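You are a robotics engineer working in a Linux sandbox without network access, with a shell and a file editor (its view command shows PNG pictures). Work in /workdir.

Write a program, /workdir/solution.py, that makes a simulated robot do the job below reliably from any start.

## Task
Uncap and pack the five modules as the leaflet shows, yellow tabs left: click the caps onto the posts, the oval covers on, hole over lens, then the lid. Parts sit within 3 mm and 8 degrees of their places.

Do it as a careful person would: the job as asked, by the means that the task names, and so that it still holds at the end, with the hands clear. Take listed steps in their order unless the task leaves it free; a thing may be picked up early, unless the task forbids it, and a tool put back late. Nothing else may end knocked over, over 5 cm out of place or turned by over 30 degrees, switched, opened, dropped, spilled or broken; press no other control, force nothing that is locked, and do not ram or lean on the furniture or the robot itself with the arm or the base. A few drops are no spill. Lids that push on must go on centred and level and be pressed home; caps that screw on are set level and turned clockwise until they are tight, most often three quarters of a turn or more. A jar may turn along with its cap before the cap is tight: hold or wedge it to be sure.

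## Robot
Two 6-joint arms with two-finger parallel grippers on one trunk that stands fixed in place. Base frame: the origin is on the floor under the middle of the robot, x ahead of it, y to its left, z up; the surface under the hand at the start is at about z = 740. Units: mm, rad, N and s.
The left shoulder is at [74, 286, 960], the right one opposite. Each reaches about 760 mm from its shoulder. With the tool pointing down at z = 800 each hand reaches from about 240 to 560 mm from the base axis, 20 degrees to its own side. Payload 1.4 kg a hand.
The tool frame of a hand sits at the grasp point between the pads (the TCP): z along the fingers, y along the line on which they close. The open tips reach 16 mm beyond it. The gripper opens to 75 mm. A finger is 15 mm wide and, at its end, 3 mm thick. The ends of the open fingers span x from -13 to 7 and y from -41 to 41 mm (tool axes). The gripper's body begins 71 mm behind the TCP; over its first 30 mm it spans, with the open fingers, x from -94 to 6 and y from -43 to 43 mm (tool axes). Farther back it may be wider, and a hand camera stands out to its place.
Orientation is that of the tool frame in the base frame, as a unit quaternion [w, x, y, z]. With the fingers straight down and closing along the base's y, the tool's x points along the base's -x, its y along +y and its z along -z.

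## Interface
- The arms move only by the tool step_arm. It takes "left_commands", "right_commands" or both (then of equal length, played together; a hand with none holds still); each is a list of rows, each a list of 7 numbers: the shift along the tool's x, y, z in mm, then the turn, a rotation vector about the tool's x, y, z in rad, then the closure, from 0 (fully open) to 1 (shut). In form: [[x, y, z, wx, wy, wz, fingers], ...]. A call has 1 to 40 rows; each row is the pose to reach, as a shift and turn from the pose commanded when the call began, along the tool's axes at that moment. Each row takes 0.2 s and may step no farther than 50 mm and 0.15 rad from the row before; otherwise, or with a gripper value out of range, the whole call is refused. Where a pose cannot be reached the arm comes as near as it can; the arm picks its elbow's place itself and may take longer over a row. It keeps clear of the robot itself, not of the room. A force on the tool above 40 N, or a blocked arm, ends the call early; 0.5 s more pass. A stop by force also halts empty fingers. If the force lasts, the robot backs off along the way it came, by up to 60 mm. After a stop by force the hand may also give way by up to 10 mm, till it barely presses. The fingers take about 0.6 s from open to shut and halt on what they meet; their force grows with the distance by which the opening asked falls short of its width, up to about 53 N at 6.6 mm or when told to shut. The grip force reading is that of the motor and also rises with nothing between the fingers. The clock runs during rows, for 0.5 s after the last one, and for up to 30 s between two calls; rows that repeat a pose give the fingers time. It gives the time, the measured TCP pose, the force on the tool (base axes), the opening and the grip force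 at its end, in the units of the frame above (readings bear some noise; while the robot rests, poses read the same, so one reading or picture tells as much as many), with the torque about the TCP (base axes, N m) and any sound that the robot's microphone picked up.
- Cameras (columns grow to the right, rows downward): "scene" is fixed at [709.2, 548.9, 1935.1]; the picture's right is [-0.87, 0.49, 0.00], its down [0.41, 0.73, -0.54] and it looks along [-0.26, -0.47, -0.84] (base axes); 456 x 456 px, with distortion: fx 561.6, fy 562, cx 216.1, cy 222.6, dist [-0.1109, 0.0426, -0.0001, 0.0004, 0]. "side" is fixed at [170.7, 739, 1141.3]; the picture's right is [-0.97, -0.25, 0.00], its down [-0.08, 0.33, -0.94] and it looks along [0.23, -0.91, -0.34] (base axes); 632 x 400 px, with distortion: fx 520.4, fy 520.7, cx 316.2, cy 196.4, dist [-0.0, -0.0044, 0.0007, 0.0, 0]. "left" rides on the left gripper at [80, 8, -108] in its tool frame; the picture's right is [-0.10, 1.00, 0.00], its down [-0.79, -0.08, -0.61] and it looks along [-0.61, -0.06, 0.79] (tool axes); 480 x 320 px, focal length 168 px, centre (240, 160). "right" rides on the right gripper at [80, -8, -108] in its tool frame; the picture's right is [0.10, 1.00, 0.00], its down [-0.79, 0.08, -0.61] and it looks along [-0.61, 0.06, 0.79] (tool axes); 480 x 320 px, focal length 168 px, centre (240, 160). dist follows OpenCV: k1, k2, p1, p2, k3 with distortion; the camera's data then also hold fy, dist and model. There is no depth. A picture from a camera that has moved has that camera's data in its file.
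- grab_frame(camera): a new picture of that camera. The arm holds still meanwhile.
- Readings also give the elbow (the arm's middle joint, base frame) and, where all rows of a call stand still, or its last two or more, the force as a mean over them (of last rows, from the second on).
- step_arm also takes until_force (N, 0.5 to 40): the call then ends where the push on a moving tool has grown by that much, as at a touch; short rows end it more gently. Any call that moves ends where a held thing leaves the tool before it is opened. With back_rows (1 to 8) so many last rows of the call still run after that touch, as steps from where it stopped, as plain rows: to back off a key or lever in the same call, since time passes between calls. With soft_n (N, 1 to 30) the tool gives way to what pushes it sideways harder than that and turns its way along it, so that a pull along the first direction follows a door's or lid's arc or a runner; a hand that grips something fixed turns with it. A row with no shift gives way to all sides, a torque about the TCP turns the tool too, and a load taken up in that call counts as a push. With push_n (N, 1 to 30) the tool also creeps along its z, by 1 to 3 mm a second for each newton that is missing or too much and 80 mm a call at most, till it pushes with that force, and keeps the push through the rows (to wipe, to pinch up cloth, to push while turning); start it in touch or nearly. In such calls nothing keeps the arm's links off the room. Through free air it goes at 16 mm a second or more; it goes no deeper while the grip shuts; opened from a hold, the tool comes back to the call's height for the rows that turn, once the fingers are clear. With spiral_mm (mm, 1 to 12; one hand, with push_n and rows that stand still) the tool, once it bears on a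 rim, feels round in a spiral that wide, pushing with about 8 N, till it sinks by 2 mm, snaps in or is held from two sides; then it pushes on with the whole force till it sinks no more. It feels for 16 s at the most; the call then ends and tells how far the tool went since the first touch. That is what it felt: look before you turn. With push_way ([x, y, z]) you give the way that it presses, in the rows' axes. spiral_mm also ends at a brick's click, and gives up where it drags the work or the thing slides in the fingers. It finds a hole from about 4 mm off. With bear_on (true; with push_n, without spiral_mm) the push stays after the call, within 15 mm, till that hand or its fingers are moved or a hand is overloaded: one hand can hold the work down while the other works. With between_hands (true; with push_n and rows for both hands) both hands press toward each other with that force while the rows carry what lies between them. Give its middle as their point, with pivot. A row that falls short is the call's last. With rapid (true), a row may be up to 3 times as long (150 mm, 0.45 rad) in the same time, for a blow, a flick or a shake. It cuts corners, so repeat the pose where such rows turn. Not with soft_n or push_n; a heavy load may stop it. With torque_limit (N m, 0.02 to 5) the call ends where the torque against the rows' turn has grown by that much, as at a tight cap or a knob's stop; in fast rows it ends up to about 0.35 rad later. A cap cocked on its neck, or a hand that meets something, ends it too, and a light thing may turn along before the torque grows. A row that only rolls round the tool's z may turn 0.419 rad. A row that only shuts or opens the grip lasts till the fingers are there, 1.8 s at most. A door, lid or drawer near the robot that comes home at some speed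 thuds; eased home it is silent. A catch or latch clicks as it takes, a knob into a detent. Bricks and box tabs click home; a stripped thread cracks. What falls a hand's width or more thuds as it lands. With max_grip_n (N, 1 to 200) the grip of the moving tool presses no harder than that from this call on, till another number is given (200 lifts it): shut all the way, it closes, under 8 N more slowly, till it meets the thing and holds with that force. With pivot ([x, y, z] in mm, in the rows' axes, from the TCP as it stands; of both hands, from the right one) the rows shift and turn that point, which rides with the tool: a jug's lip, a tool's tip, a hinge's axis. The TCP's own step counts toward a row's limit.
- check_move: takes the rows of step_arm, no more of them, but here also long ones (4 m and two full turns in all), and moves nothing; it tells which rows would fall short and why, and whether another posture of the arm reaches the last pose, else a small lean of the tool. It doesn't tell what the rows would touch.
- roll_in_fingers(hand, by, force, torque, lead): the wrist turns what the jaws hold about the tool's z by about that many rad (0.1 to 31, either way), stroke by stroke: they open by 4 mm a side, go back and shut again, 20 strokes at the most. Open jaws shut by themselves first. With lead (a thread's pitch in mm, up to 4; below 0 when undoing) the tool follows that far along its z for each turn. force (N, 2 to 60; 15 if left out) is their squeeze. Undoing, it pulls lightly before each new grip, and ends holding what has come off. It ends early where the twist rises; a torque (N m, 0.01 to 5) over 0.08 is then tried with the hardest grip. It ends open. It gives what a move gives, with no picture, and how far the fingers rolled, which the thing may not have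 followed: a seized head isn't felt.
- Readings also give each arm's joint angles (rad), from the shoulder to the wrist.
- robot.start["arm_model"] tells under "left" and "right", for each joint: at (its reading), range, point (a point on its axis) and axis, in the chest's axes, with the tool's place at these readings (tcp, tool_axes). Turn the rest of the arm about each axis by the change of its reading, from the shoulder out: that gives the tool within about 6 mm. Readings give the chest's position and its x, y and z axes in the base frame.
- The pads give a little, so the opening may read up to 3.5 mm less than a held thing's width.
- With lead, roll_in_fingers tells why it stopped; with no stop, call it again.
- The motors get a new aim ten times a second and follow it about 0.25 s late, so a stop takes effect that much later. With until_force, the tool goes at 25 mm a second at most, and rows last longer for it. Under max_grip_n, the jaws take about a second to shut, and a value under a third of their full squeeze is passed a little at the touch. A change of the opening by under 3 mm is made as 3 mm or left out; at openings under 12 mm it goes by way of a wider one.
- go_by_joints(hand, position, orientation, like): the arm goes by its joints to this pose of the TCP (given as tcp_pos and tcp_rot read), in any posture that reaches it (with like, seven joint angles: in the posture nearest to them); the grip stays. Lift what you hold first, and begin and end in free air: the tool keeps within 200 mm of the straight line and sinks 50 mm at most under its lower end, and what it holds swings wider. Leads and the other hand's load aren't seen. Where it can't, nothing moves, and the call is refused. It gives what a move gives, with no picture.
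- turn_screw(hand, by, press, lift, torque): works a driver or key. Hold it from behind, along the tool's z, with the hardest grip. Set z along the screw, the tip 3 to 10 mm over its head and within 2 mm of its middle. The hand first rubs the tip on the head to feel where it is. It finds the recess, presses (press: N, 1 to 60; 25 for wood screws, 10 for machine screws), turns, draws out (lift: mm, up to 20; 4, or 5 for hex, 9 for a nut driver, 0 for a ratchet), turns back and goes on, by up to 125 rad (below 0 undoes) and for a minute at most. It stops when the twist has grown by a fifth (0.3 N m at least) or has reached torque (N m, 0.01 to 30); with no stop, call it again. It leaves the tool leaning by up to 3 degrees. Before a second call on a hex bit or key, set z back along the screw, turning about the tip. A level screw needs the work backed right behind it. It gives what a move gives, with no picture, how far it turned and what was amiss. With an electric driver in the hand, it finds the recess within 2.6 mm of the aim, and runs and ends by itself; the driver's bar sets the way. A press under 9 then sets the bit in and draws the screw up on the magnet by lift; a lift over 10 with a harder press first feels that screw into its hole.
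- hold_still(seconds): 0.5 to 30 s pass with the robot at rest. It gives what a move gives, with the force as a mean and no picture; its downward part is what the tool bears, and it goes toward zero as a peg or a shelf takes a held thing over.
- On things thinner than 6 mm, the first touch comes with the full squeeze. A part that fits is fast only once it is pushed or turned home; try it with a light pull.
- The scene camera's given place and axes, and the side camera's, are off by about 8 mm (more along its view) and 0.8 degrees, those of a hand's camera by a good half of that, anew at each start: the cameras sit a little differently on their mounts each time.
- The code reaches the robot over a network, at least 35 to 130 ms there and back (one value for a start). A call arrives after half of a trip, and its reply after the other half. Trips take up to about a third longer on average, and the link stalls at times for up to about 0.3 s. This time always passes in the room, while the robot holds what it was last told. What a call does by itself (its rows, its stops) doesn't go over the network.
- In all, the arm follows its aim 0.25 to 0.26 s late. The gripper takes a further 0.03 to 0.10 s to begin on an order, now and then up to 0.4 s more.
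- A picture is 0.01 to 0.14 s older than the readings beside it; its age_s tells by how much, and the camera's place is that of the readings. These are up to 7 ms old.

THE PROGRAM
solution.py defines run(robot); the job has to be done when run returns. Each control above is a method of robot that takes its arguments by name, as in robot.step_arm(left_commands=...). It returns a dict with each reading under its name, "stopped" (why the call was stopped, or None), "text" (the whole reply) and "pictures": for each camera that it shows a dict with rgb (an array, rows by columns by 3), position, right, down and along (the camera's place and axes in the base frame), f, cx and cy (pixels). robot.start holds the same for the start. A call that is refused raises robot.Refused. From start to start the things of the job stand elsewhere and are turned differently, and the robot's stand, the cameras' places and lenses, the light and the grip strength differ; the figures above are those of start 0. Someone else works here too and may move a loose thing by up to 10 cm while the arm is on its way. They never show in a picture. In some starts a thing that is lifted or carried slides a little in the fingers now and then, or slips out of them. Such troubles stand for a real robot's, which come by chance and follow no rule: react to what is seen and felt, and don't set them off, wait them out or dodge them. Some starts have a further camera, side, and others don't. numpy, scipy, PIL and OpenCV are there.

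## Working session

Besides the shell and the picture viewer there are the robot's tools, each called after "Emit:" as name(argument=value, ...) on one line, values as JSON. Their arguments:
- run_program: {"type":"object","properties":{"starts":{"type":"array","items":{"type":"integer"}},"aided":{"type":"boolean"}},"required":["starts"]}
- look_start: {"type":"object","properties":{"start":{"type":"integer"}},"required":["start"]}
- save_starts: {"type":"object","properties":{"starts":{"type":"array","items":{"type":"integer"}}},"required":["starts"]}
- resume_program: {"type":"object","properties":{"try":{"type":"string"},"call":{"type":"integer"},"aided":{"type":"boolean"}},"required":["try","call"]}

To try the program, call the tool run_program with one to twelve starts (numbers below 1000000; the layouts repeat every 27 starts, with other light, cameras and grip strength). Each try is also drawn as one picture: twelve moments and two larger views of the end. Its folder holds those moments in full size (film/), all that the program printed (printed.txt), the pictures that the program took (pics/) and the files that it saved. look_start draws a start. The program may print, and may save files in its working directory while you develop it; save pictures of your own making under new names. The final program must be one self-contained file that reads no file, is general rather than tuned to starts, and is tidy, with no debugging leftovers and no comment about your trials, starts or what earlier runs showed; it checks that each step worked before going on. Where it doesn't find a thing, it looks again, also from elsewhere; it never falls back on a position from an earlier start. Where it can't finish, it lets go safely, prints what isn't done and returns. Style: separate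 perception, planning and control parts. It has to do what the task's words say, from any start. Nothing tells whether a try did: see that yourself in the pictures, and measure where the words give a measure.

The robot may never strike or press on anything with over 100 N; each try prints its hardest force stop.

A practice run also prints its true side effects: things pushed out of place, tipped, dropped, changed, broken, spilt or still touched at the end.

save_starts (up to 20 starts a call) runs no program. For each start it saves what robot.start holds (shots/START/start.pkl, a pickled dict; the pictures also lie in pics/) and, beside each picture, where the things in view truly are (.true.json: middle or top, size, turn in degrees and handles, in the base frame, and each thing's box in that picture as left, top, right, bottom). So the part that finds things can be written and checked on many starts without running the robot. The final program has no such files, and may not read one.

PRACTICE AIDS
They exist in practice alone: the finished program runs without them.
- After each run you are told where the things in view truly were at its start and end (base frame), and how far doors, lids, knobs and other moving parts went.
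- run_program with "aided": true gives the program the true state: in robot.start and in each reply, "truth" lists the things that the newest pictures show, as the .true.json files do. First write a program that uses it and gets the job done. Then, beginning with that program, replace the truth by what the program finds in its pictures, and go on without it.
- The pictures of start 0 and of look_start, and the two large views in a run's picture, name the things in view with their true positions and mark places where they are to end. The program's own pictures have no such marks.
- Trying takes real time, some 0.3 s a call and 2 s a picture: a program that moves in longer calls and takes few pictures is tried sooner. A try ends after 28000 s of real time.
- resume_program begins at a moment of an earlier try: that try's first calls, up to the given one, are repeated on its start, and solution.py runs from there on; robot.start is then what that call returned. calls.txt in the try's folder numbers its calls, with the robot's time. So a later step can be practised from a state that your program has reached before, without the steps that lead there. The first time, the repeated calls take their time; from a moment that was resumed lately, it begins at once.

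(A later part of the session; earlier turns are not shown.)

View /workdir/v/a.png

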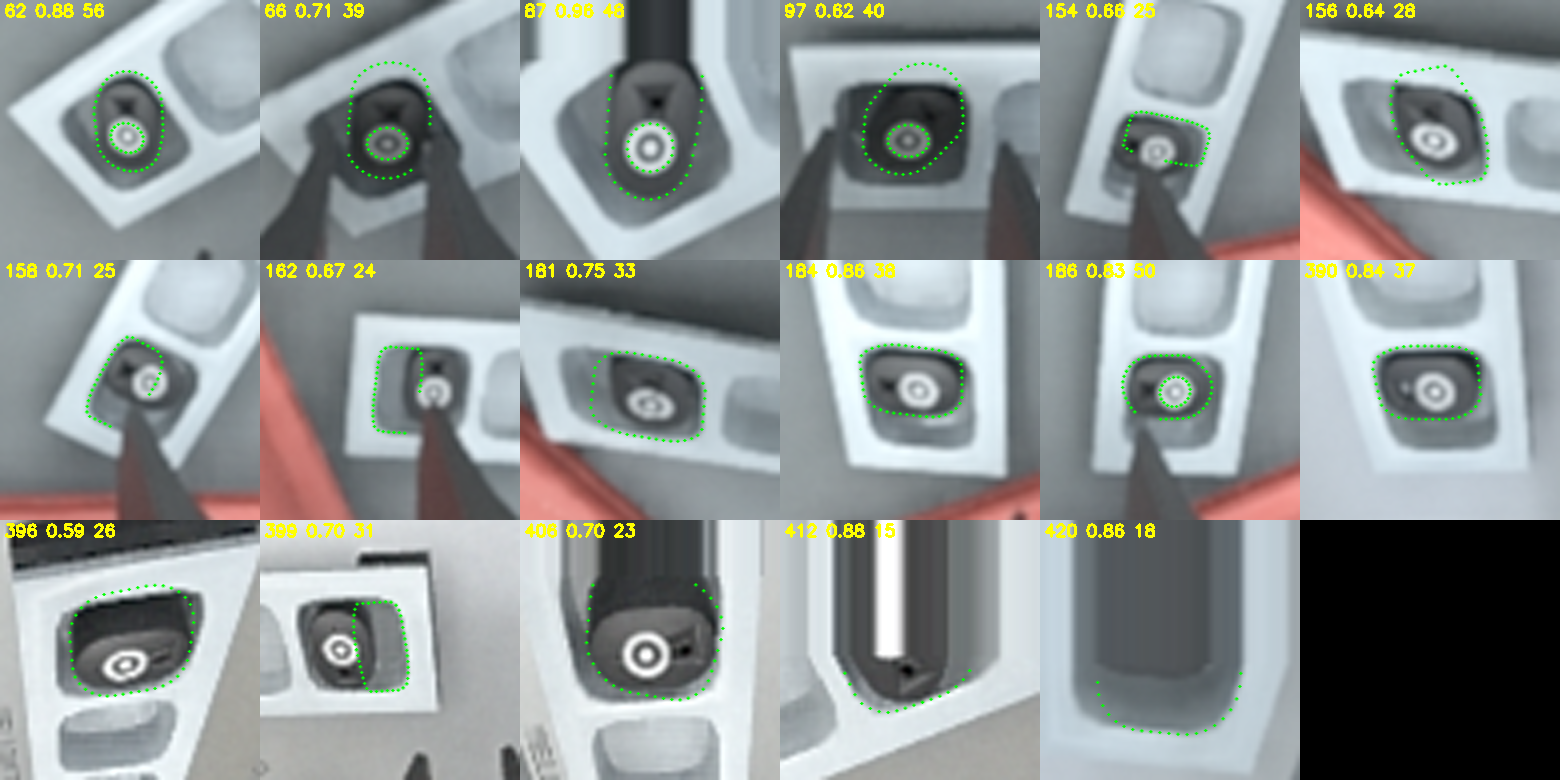

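```bash
cd /workdir && wc -l src/*.py && cat src/d_scene.py
```

```text
   210 src/a_geometry.py
   346 src/b_shapes.py
   388 src/c_vision.py
   359 src/d_scene.py
   459 src/e_plan.py
   351 src/f_arm.py
   605 src/g_skills.py
   348 src/h_job.py
    63 src/z_dev.py
  3129 total


# ======================================================================================
# Perception: what is where
# ======================================================================================

LOOSE = np.array([5.0, 5.0, 2.0, 0.008, 0.008, 0.2])       # the doubt about a thing that lies somewhere
PROPPED = np.array([5.0, 5.0, 3.0, 0.1, 0.04, 0.2])         # about a long one that has fallen on something
SEATED = np.array([1.5, 1.5, 1.5, 0.02, 0.02, 0.1])        # and about one that was just put in its place
SMALL_KINDS = (CAPPED, MODULE, CAP, COVER)
WITHIN_SIGHT = ((150.0, -600.0), (820.0, 580.0))


def apart(place, others, gap):
    return all(np.hypot(*(place - other)[:2]) > gap for other in others)


class Thing:
    """A part of the job, with its pose and the covariance of that pose."""

    def __init__(self, kind, frame, score=1.0):
        self.kind, self.pose, self.seat = kind, frame, None
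        self.kinds, self.score = (kind,), score             # what it may yet turn out to be, and how well it showed
        self.front = 0.0                                    # the evidence that it faces as the pose has it
        self.home = False                                   # whether it is known to be fast in its seat
        self.failures = self.presses = 0
        self.propped = kind.long and frame[2, 3] > TABLE_Z + 2
        self.doubt()

    def doubt(self, spread=None):
        spread = spread if spread is not None else PROPPED if self.propped else LOOSE
        self.covariance = np.diag(np.square(spread)) if np.ndim(spread) == 1 else spread
        self.seen_from = None

    @property
    def place(self):
        return self.pose[:3, 3]

    @property
    def level(self):
        """Its pose without the slight tilt that stems from errors of sight."""
        return self.pose if self.propped and self.seat is None else flat_pose(*self.place, yaw_of(self.pose))

    @property
    def hull(self):
        return apply(self.pose, self.kind.shape.corners)

    @property
    def footing(self):
        """The height of the highest side of its foot."""
        return self.place[2] + np.max(np.abs(self.pose[2, :2]) * self.kind.size[:2])

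    @property
    def block(self):
        half_x, half_y, radius = self.kind.size if self.seat is None else self.kind.waist
        block = Block(self.pose, half_x, half_y, self.kind.height, radius)
        if self.kind is BLISTER:
            return Hollowed(block, [Block(self.pose @ frame, POCKET_HALF, POCKET_HALF, 40, 8.2) for frame in POCKETS])
        return block

    def refine(self, shot, reach=0.0, turns=(0.0,), shape=None, enough=0.6):
        """Take in one more shot; gives the share of the outline that showed, or 0 if that was not enough."""
        shape = shape or (self.kind.shape if self.seat is None else self.kind.seated)
        start = self.pose
        if reach:
            start = search_near([shot], shape, start, reach, turns, limit=0.1 if self.kind is LID else 0.4)[1]
        if self.kind is LID and reach > 10:
            start = slide_lid(shot, start)
        expected = self.pose @ flat_pose(0, 0, 0, yaw_of(inverse(self.pose) @ start))
        spin = np.kron(np.eye(2), expected[:3, :3].T @ self.pose[:3, :3])
        drift = 0.3 + 0.008 * np.linalg.norm(shot.eye - self.seen_from) if self.seen_from is not None else 0.0
        covariance = spin @ self.covariance @ spin.T + np.diag(np.square([drift, drift, drift, 1e-3, 1e-3, 4e-3]))
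        fit = fit_shape(shot, shape, start, covariance, expected, (3, 2, 1.5), 2.5 if self.kind is LID else 5.0)
        if fit.share < enough - 0.1 * (self.kind in TOPPLED) or fit.matched < 8:
            return 0.0
        if not self.kind.period:
            fit.pose = fit.pose @ flat_pose(0, 0, 0, -yaw_of(inverse(expected) @ fit.pose))
        self.pose, self.seen_from = fit.pose, shot.eye
        self.covariance = np.linalg.inv(np.linalg.inv(covariance) + fit.information)
        return fit.share

    def shows_seated(self, shot):
        """Whether the thing shows in its seat, fully down and facing the right way; its pose is brought up to date."""
        if self.kind is MODULE:
            frame = track_tab(shot, self.pose)
            frame = None if frame is None else turn_about_tab(shot, frame)
            if frame is None or np.linalg.norm((frame - self.pose)[:3, 3]) > 6:
                return False
            self.pose = frame
            return True
        height = self.place[2]
        self.doubt(SEATED)
        if not self.refine(shot, 2, span(12 * DEG, 6 * DEG) if self.kind is COVER else [0]):
            return False
        if self.kind is BLISTER:
            if self.footing > height + 2.0:
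                return False
            self.pose = flat_pose(*self.place[:2], height, yaw_of(self.pose))
            self.doubt(SEATED * [1, 1, 0.03, 0.03, 0.03, 1])
            self.refine(shot)
        return self.kind is not COVER or ring_evidence(shot, self.pose) > -0.05

    def find_front(self, shot, least=0.0):
        """Turn the pose of a module or a cover if the thing proves to face another way."""
        turn = tab_turn(shot, self.pose) if self.kind is MODULE else None
        if turn is not None:
            self.front = 1.0
        elif self.kind is COVER:
            self.front += ring_evidence(shot, self.pose)
            turn, self.front = np.pi * (self.front < 0), abs(self.front)
        if turn is not None and abs(turn) > least:
            spin = np.kron(np.eye(2), rotation(turn * UP))
            self.pose, self.covariance = self.pose @ flat_pose(0, 0, 0, turn), spin.T @ self.covariance @ spin


class Scene:
    """The fixtures and the things on the bench."""

    def __init__(self):
        self.plate, self.leaflet, self.things, self.trays = None, None, [], []
        self.strangers = []     # the room taken by what has turned up where nothing was known to be

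    def missing(self):
        """The kinds of which not all have been found."""
        count = collections.Counter(thing.kind.upright for thing in self.things)
        caps, modules = 5 - count[CAPPED] - count[CAP], 5 - count[CAPPED] - count[MODULE]
        wanted = {BLISTER: 1 - count[BLISTER], LID: 1 - count[LID], CAPPED: min(caps, modules), CAP: caps, MODULE: modules,
                  COVER: 5 - count[COVER]}
        return [kind for kind, number in wanted.items() if number > 0]

    def lookalikes(self, kind):
        """What a thing that was taken for this kind may be after a mishap."""
        family = (MODULE,) if all(self.seated(CAP, seat) for seat in range(5)) else (CAPPED, MODULE, CAP)
        return [posture for member in (family if kind.upright in family else [kind]) for posture in member.postures]

    def strays(self):
        """The loose small things that lie on the plate or in the blister, where they are in the way."""
        return [thing for thing in self.loose(*SMALL_KINDS) if self.blister_under(thing.place)
                or self.floors()[-1].distance(np.r_[thing.place[:2], TABLE_Z + 1]) < 0]

    def forget(self, *things):
        self.things = [thing for thing in self.things if thing not in things]

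    def loose(self, *kinds):
        return [thing for thing in self.things if thing.kind.upright in kinds and thing.seat is None]

    def seated(self, kind, seat=0):
        return next((thing for thing in self.things if thing.kind is kind and thing.seat == seat), None)

    def seat_pose(self, kind, seat):
        if kind is BLISTER:
            return self.plate @ NEST
        if kind is CAP:
            return raised(self.plate @ POSTS[seat], CAP_ON_POST)
        if kind is COVER:
            return raised(self.seat_pose(MODULE, seat), COVER_ON_MODULE)
        blister = self.seated(BLISTER).level
        return raised(blister, LID_ON_BLISTER) if kind is LID else blister @ POCKETS[seat]

    # ---- obstacles

    def on_bench(self, points, margin):
        local = apply(inverse(self.plate), points)[..., :2]
        return ((local > BENCH[0] + margin) & (local < BENCH[1] - margin)).all(-1)

    def floors(self):
        """The level surfaces above the table on which a thing may stand."""
        return ([Block(frame, *half, TRAY_FLOOR) for frame, half in self.trays]
                + [Block(self.plate @ pose([-41.25, 0, 0]), 68, 119, PLATE_TOP)])

    def blister_under(self, place):
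        return next((thing for thing in self.things if thing.kind is BLISTER
                     and (np.abs(apply(inverse(thing.level), place)[:2]) < BLISTER.size[:2]).all()), None)

    def floor_at(self, place):
        blister, point = self.blister_under(place), np.r_[place[:2], TABLE_Z + 1]
        if blister:
            return blister.place[2] + POCKET_FLOOR
        return TABLE_Z + max([2 * block.half[2] for block in self.floors() if block.distance(point) < 0], default=0)

    def resting(self, kind, frame):
        """The pose in which a long thing lies at this place, on whatever is under it."""
        xy = grid(span(kind.size[0] - 4, 4), span(kind.size[1] - 4, 4))
        columns = apply(frame, np.column_stack([xy, 0 * xy[:, 0]]))[:, None] + np.outer(np.arange(0.5, 40), UP)
        filled = np.any([block.distance(columns) < 0 for block in self.floors() + self.blocks()], axis=0)
        heights = (filled * np.arange(1, 41)).max(1)
        plane = linprog([1, 0, 0], -np.column_stack([np.ones(len(xy)), xy]), -heights, bounds=(None, None)).x
        return frame @ pose(plane[0] * UP, rotation([np.arctan(plane[2]), -np.arctan(plane[1]), 0]))

    def tray_walls(self):
        wall = TRAY_RIM / 2
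        return [block for frame, (half_x, half_y) in self.trays for side in (-1, 1)
                for block in (Block(frame @ pose([side * (half_x - wall), 0, 0]), wall, half_y, TRAY_HEIGHT),
                              Block(frame @ pose([0, side * (half_y - wall), 0]), half_x, wall, TRAY_HEIGHT))]

    def blocks(self, without=()):
        """What stands above the floors."""
        if self.plate is None:
            return []
        blocks = [thing.block for thing in self.things if thing not in without] + self.tray_walls() + self.strangers
        blocks += [Block(self.plate @ frame, 12.6, 12.6, POST_HEIGHT, 12.6) for frame in POSTS]
        for side in (-1, 1):
            blocks.append(Block(self.plate @ pose([-75, side * 80.5, PLATE_TOP]), 22.5, 9.5, 5))
            blocks.append(Block(self.plate @ pose([-41.25, side * 131, 0]), 13, 13, 7))
        leaflet, half = (self.leaflet, LEAFLET_HALF) if self.leaflet is not None else (self.plate @ pose([70, 0, 0]), 330)
        blocks.append(Block(leaflet @ LEAFLET_FACE @ pose([0, 0, -12]), LEAFLET_SLANT / 2 + 6, half + 6, 18))
        blocks.append(Block(leaflet @ pose([90, 0, 0]), 88, half + 3, 4))
        return blocks

    # ---- what a camera should see

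    def landmark(self):
        """The plate with what is fixed on it, as one shape, and the bodies that may hide it."""
        parts = [PLATE_RIM] + [Placed(POST, frame) for k, frame in enumerate(POSTS) if not self.seated(CAP, k)]
        parts += [Placed(Shape(Solid([CAP_BODY[0] + CAP_ON_POST * UP, CAP_BODY[1] + CAP_ON_POST * UP,
                                      stack(circle(12.62, 1.6), [(0, 0)])[0]], 30, BLUE),
                               Placed(CAP_DISC, pose(CAP_ON_POST * UP))), frame)
                  for k, frame in enumerate(POSTS) if self.seated(CAP, k)]
        blister = self.seated(BLISTER)
        if blister:
            rims = [rim for k, rim in enumerate(POCKET_RIMS) if not self.seated(MODULE, k)]
            parts.append(Placed(Shape(FLANGE, *rims), inverse(self.plate) @ blister.pose))
        else:
            parts.append(BRACKETS)
        hulls = [self.cover_of(thing) for thing in self.things
                 if thing.seat is None or thing.kind not in (CAP, BLISTER)]
        return Shape(*parts), hulls

    def cover_of(self, thing):
        return apply(thing.pose, thing.kind.corners) if thing.kind.long else thing.hull

    def clutter(self, thing):
        """The small bodies that could hide this thing or be mistaken for its outline."""
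        hulls = [other.hull for other in self.things if not other.kind.long and other is not thing]
        hulls += [apply(self.plate @ frame, POST.corners) for frame in POSTS]
        return [hull for hull in hulls if thing.kind.long or np.hypot(*(hull.mean(0) - thing.place)[:2]) > 10]

    def fixtures(self):
        hulls = [apply(self.plate, PLATE_RIM.corners)] + [apply(self.plate @ frame, POST.corners) for frame in POSTS]
        return hulls + ([apply(self.leaflet, LEAFLET.corners)] if self.leaflet is not None else [])

    # ---- finding things

    def find_leaflet(self, shots):
        steps = grid(np.arange(50, 260, 6.0), span(180, 12), [0], [0], [0], span(24 * DEG, 2 * DEG))
        frames = self.plate @ step_pose(steps)
        scores = sum(contrast(shot, LEAFLET, frames, blur=3.0, limit=0.2) for shot in shots) / len(shots)
        if scores.max() > 0.03:
            self.leaflet = search_near(shots, LEAFLET, frames[scores.argmax()], 12, span(2 * DEG, DEG), 2.0, limit=0.2)[1]

    def find_trays(self, shots):
        self.trays, ground = [], Map(*WITHIN_SIGHT, TABLE_Z + TRAY_HEIGHT)
        for half in TRAY_SIZES:
            known = [Block(frame, x, y, TRAY_HEIGHT).corners for frame, (x, y) in self.trays]
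            score, frame = ground.match([shot.masked(self.fixtures() + known, 4) for shot in shots], half, RED, 0.05)
            if score > 0.25:
                rim = Rim(rounded_box(*half, 0, 8.0), 0, TRAY_HEIGHT, RED, BRIGHT)
                self.trays.append((search_near(shots, rim, frame, 5, span(1.5 * DEG, 0.5 * DEG))[1], half))

    def confirm(self, shots):
        """Forget the loose things that do not show where they were."""
        for thing in self.loose(BLISTER, LID, *SMALL_KINDS):
            thing.doubt()
            views = [shot.masked(self.clutter(thing), 1) for shot in self.nearest(shots, thing.pose)]
            if views and not any(thing.refine(shot, 5, enough=0.7) for shot in views):
                self.forget(thing)

    @staticmethod
    def nearest(shots, frame):
        """The three closest shots with a free view of this place."""
        return sorted((shot for shot in shots if shot.share_seen(CAPPED.shape, frame) > 0.9),
                      key=lambda shot: np.linalg.norm(shot.eye - frame[:3, 3]))[:3]

    def find_in_pockets(self, shots):
        """Look for modules that sit as they should in pockets which were thought to be empty."""
        for seat in range(5) if self.seated(BLISTER) else ():
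            module = Thing(MODULE, self.seat_pose(MODULE, seat))
            module.seat = seat
            if not self.seated(MODULE, seat) and sum(map(module.shows_seated, self.nearest(shots, module.pose))) > 1:
                module.home = True
                self.things.append(module)

    def find_long(self, shots, kind, lead=None):
        """Look for the blister or the lid on the bare table, then on whatever it may have fallen on at the lead."""
        things, walls = [self.cover_of(thing) for thing in self.things], [block.corners for block in self.tray_walls()]
        look = (0.15, POCKET_RIMS) if kind is BLISTER else (0.008, ())
        clear = [shot.masked(things + walls + self.fixtures() + [block.corners for block in self.floors()], 1) for shot in shots]
        score, frame = Map((90, -600), (680, 350), TABLE_Z + kind.height).match(clear, kind.size[:2], GREY, *look)
        dbg('   long', kind.name, '%.2f' % score, frame[:2, 3], '%.0f' % (yaw_of(frame) / DEG))  # DEV
        if score > (0.2 if kind is BLISTER else 0.33):
            self.things.append(Thing(kind, frame))
        elif lead is not None:
            clear = [shot.masked(things + (walls + self.fixtures()[1:]) * (kind is LID), 1) for shot in shots]
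            maps = [Map(lead[:2] - 150, lead[:2] + 150, TABLE_Z + floor + kind.height) for floor in (0, 7, 14, 21)]
            score, frame = max((ground.match(clear, kind.size[:2], GREY, *look, 100) for ground in maps), key=lambda pair: pair[0])
            dbg('   long near', kind.name, '%.2f' % score, frame[:2, 3], '%.0f' % (yaw_of(frame) / DEG))  # DEV
            if score > 0.16:
                self.things.append(Thing(kind, self.resting(kind, frame)))

    def find_small(self, shots, kinds):
        """Look for modules, caps and covers of these kinds, and take the clearest of them for the missing ones."""
        ground = Map(*WITHIN_SIGHT, TABLE_Z + 14)
        hulls = [apply(self.leaflet, LEAFLET.corners)] if self.leaflet is not None else []
        shots = [shot.masked(hulls) for shot in shots]
        taken = [thing.place for thing in self.things if not thing.kind.long]
        posts = [(self.plate @ post)[:3, 3] for post in POSTS]
        tried, found = [], []
        for spot in (spot for shot in shots[::-1] if kinds for spot in ground.dark_spots(shot)):
            if self.on_bench(spot, -25) and apart(spot, taken + posts, 17) and apart(spot, tried, 5):
                tried.append(spot)
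                frame = flat_pose(*spot[:2], self.floor_at(spot))
                thing = self.identify(self.nearest(shots, frame), frame, kinds)
                if thing and apart(thing.place, taken, 15) and apart(thing.place, posts, 11 + thing.kind.size[0]):
                    found.append(thing)
                    taken.append(thing.place)
        dbg('   found', [(t.kind.name, round(float(t.score), 2)) for t in found], 'of', len(tried))  # DEV
        for thing in sorted(found, key=lambda thing: -thing.score):
            if thing.kind.upright in self.missing():
                self.things.append(thing)

    def note_strangers(self, shot, place):
        """Look for small things that someone has put near this place; true if there are any."""
        known, count = [thing.place for thing in self.things if not thing.kind.long and thing.place[2] < place[2] + 30], len(self.strangers)
        for spot in Map(place[:2] - 90, place[:2] + 90, place[2] + 10).dark_spots(shot):
            if np.hypot(*(spot - place)[:2]) < 42 and apart(spot, known, 15):
                found = self.identify([shot], flat_pose(*spot[:2], self.floor_at(spot)), SMALL_KINDS)
                dbg('    stranger', spot, found and (found.kind.name, found.score))  # DEV
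                self.strangers += [found.block] if found and found.score > 0.2 else []
        return len(self.strangers) > count

    def identify(self, shots, frame, kinds, reach=9.0):
        """The small thing of one of these kinds that shows best near the frame, or None."""
        outlines = dict.fromkeys(kind if kind in TOPPLED else kind.upright for kind in kinds if shots)
        perches = [0, BLISTER.height - POCKET_FLOOR] if self.blister_under(frame[:3, 3]) else [0]
        found = [self.find_as(kind, shots, frame, reach, perch) for kind, perch in itertools.product(outlines, perches)]
        for thing in filter(None, found):   # half a capped module looks much like a bare one, or like a cap
            thing.kinds, thing.score = kinds, thing.score * (0.7 if thing.kind.upright in (CAP, MODULE) and CAPPED in kinds else 1)
        return max(filter(None, found), key=lambda thing: thing.score, default=None)

    def find_as(self, kind, shots, frame, reach, perch):
        """A thing with the outline of this kind near the frame, this high above the floor, or None."""
        shape, toppled = kind.shape.parts[0] if kind in TWO_FACED else kind.shape, kind in TOPPLED
        turns = np.arange(0, kind.period + 1e-3, 12 * DEG) if toppled else np.arange(0, np.pi * bool(kind.period) + 1e-3, 20 * DEG)
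        frame = flat_pose(*frame[:2, 3], self.floor_at(frame[:3, 3]) + perch, yaw_of(frame))
        if toppled:
            frame, reach, turns = search_near(shots[:1], shape, frame, reach, turns, 1.5, blur=0.8)[1], 4.5, span(12 * DEG, 12 * DEG)
        starts = [search_near([shot], shape, frame, reach, turns, 1.5, blur=0.8)[1] for shot in shots]
        starts = [flat_pose(*start[:2, 3], self.floor_at(start[:3, 3]) + perch, yaw_of(start)) for start in starts]
        scores, fits = zip(*[match(shot, shape, start, toppled) for shot, start in zip(shots, starts)])
        best, score = int(np.argmax(scores)), np.mean(scores) * (0.9 if toppled else 1) * (0.8 if perch else 1)
        if score < 0.12 or fits[best].share < (0.6 if toppled else 0.72):
            return None
        if kind in TWO_FACED:
            marks = [contrast(shot, kind.shape.parts[1], np.array([fit.pose, fit.pose @ HALF_TURN]), 0.6, 1.0)
                     for shot, fit in zip(shots, fits)]
            kind = TWO_FACED[kind][0] if np.max(marks) < TWO_FACED[kind][1] else kind
        thing = Thing(kind, fits[best].pose, score=score)
        thing.find_front(shots[best])
        return thing
```

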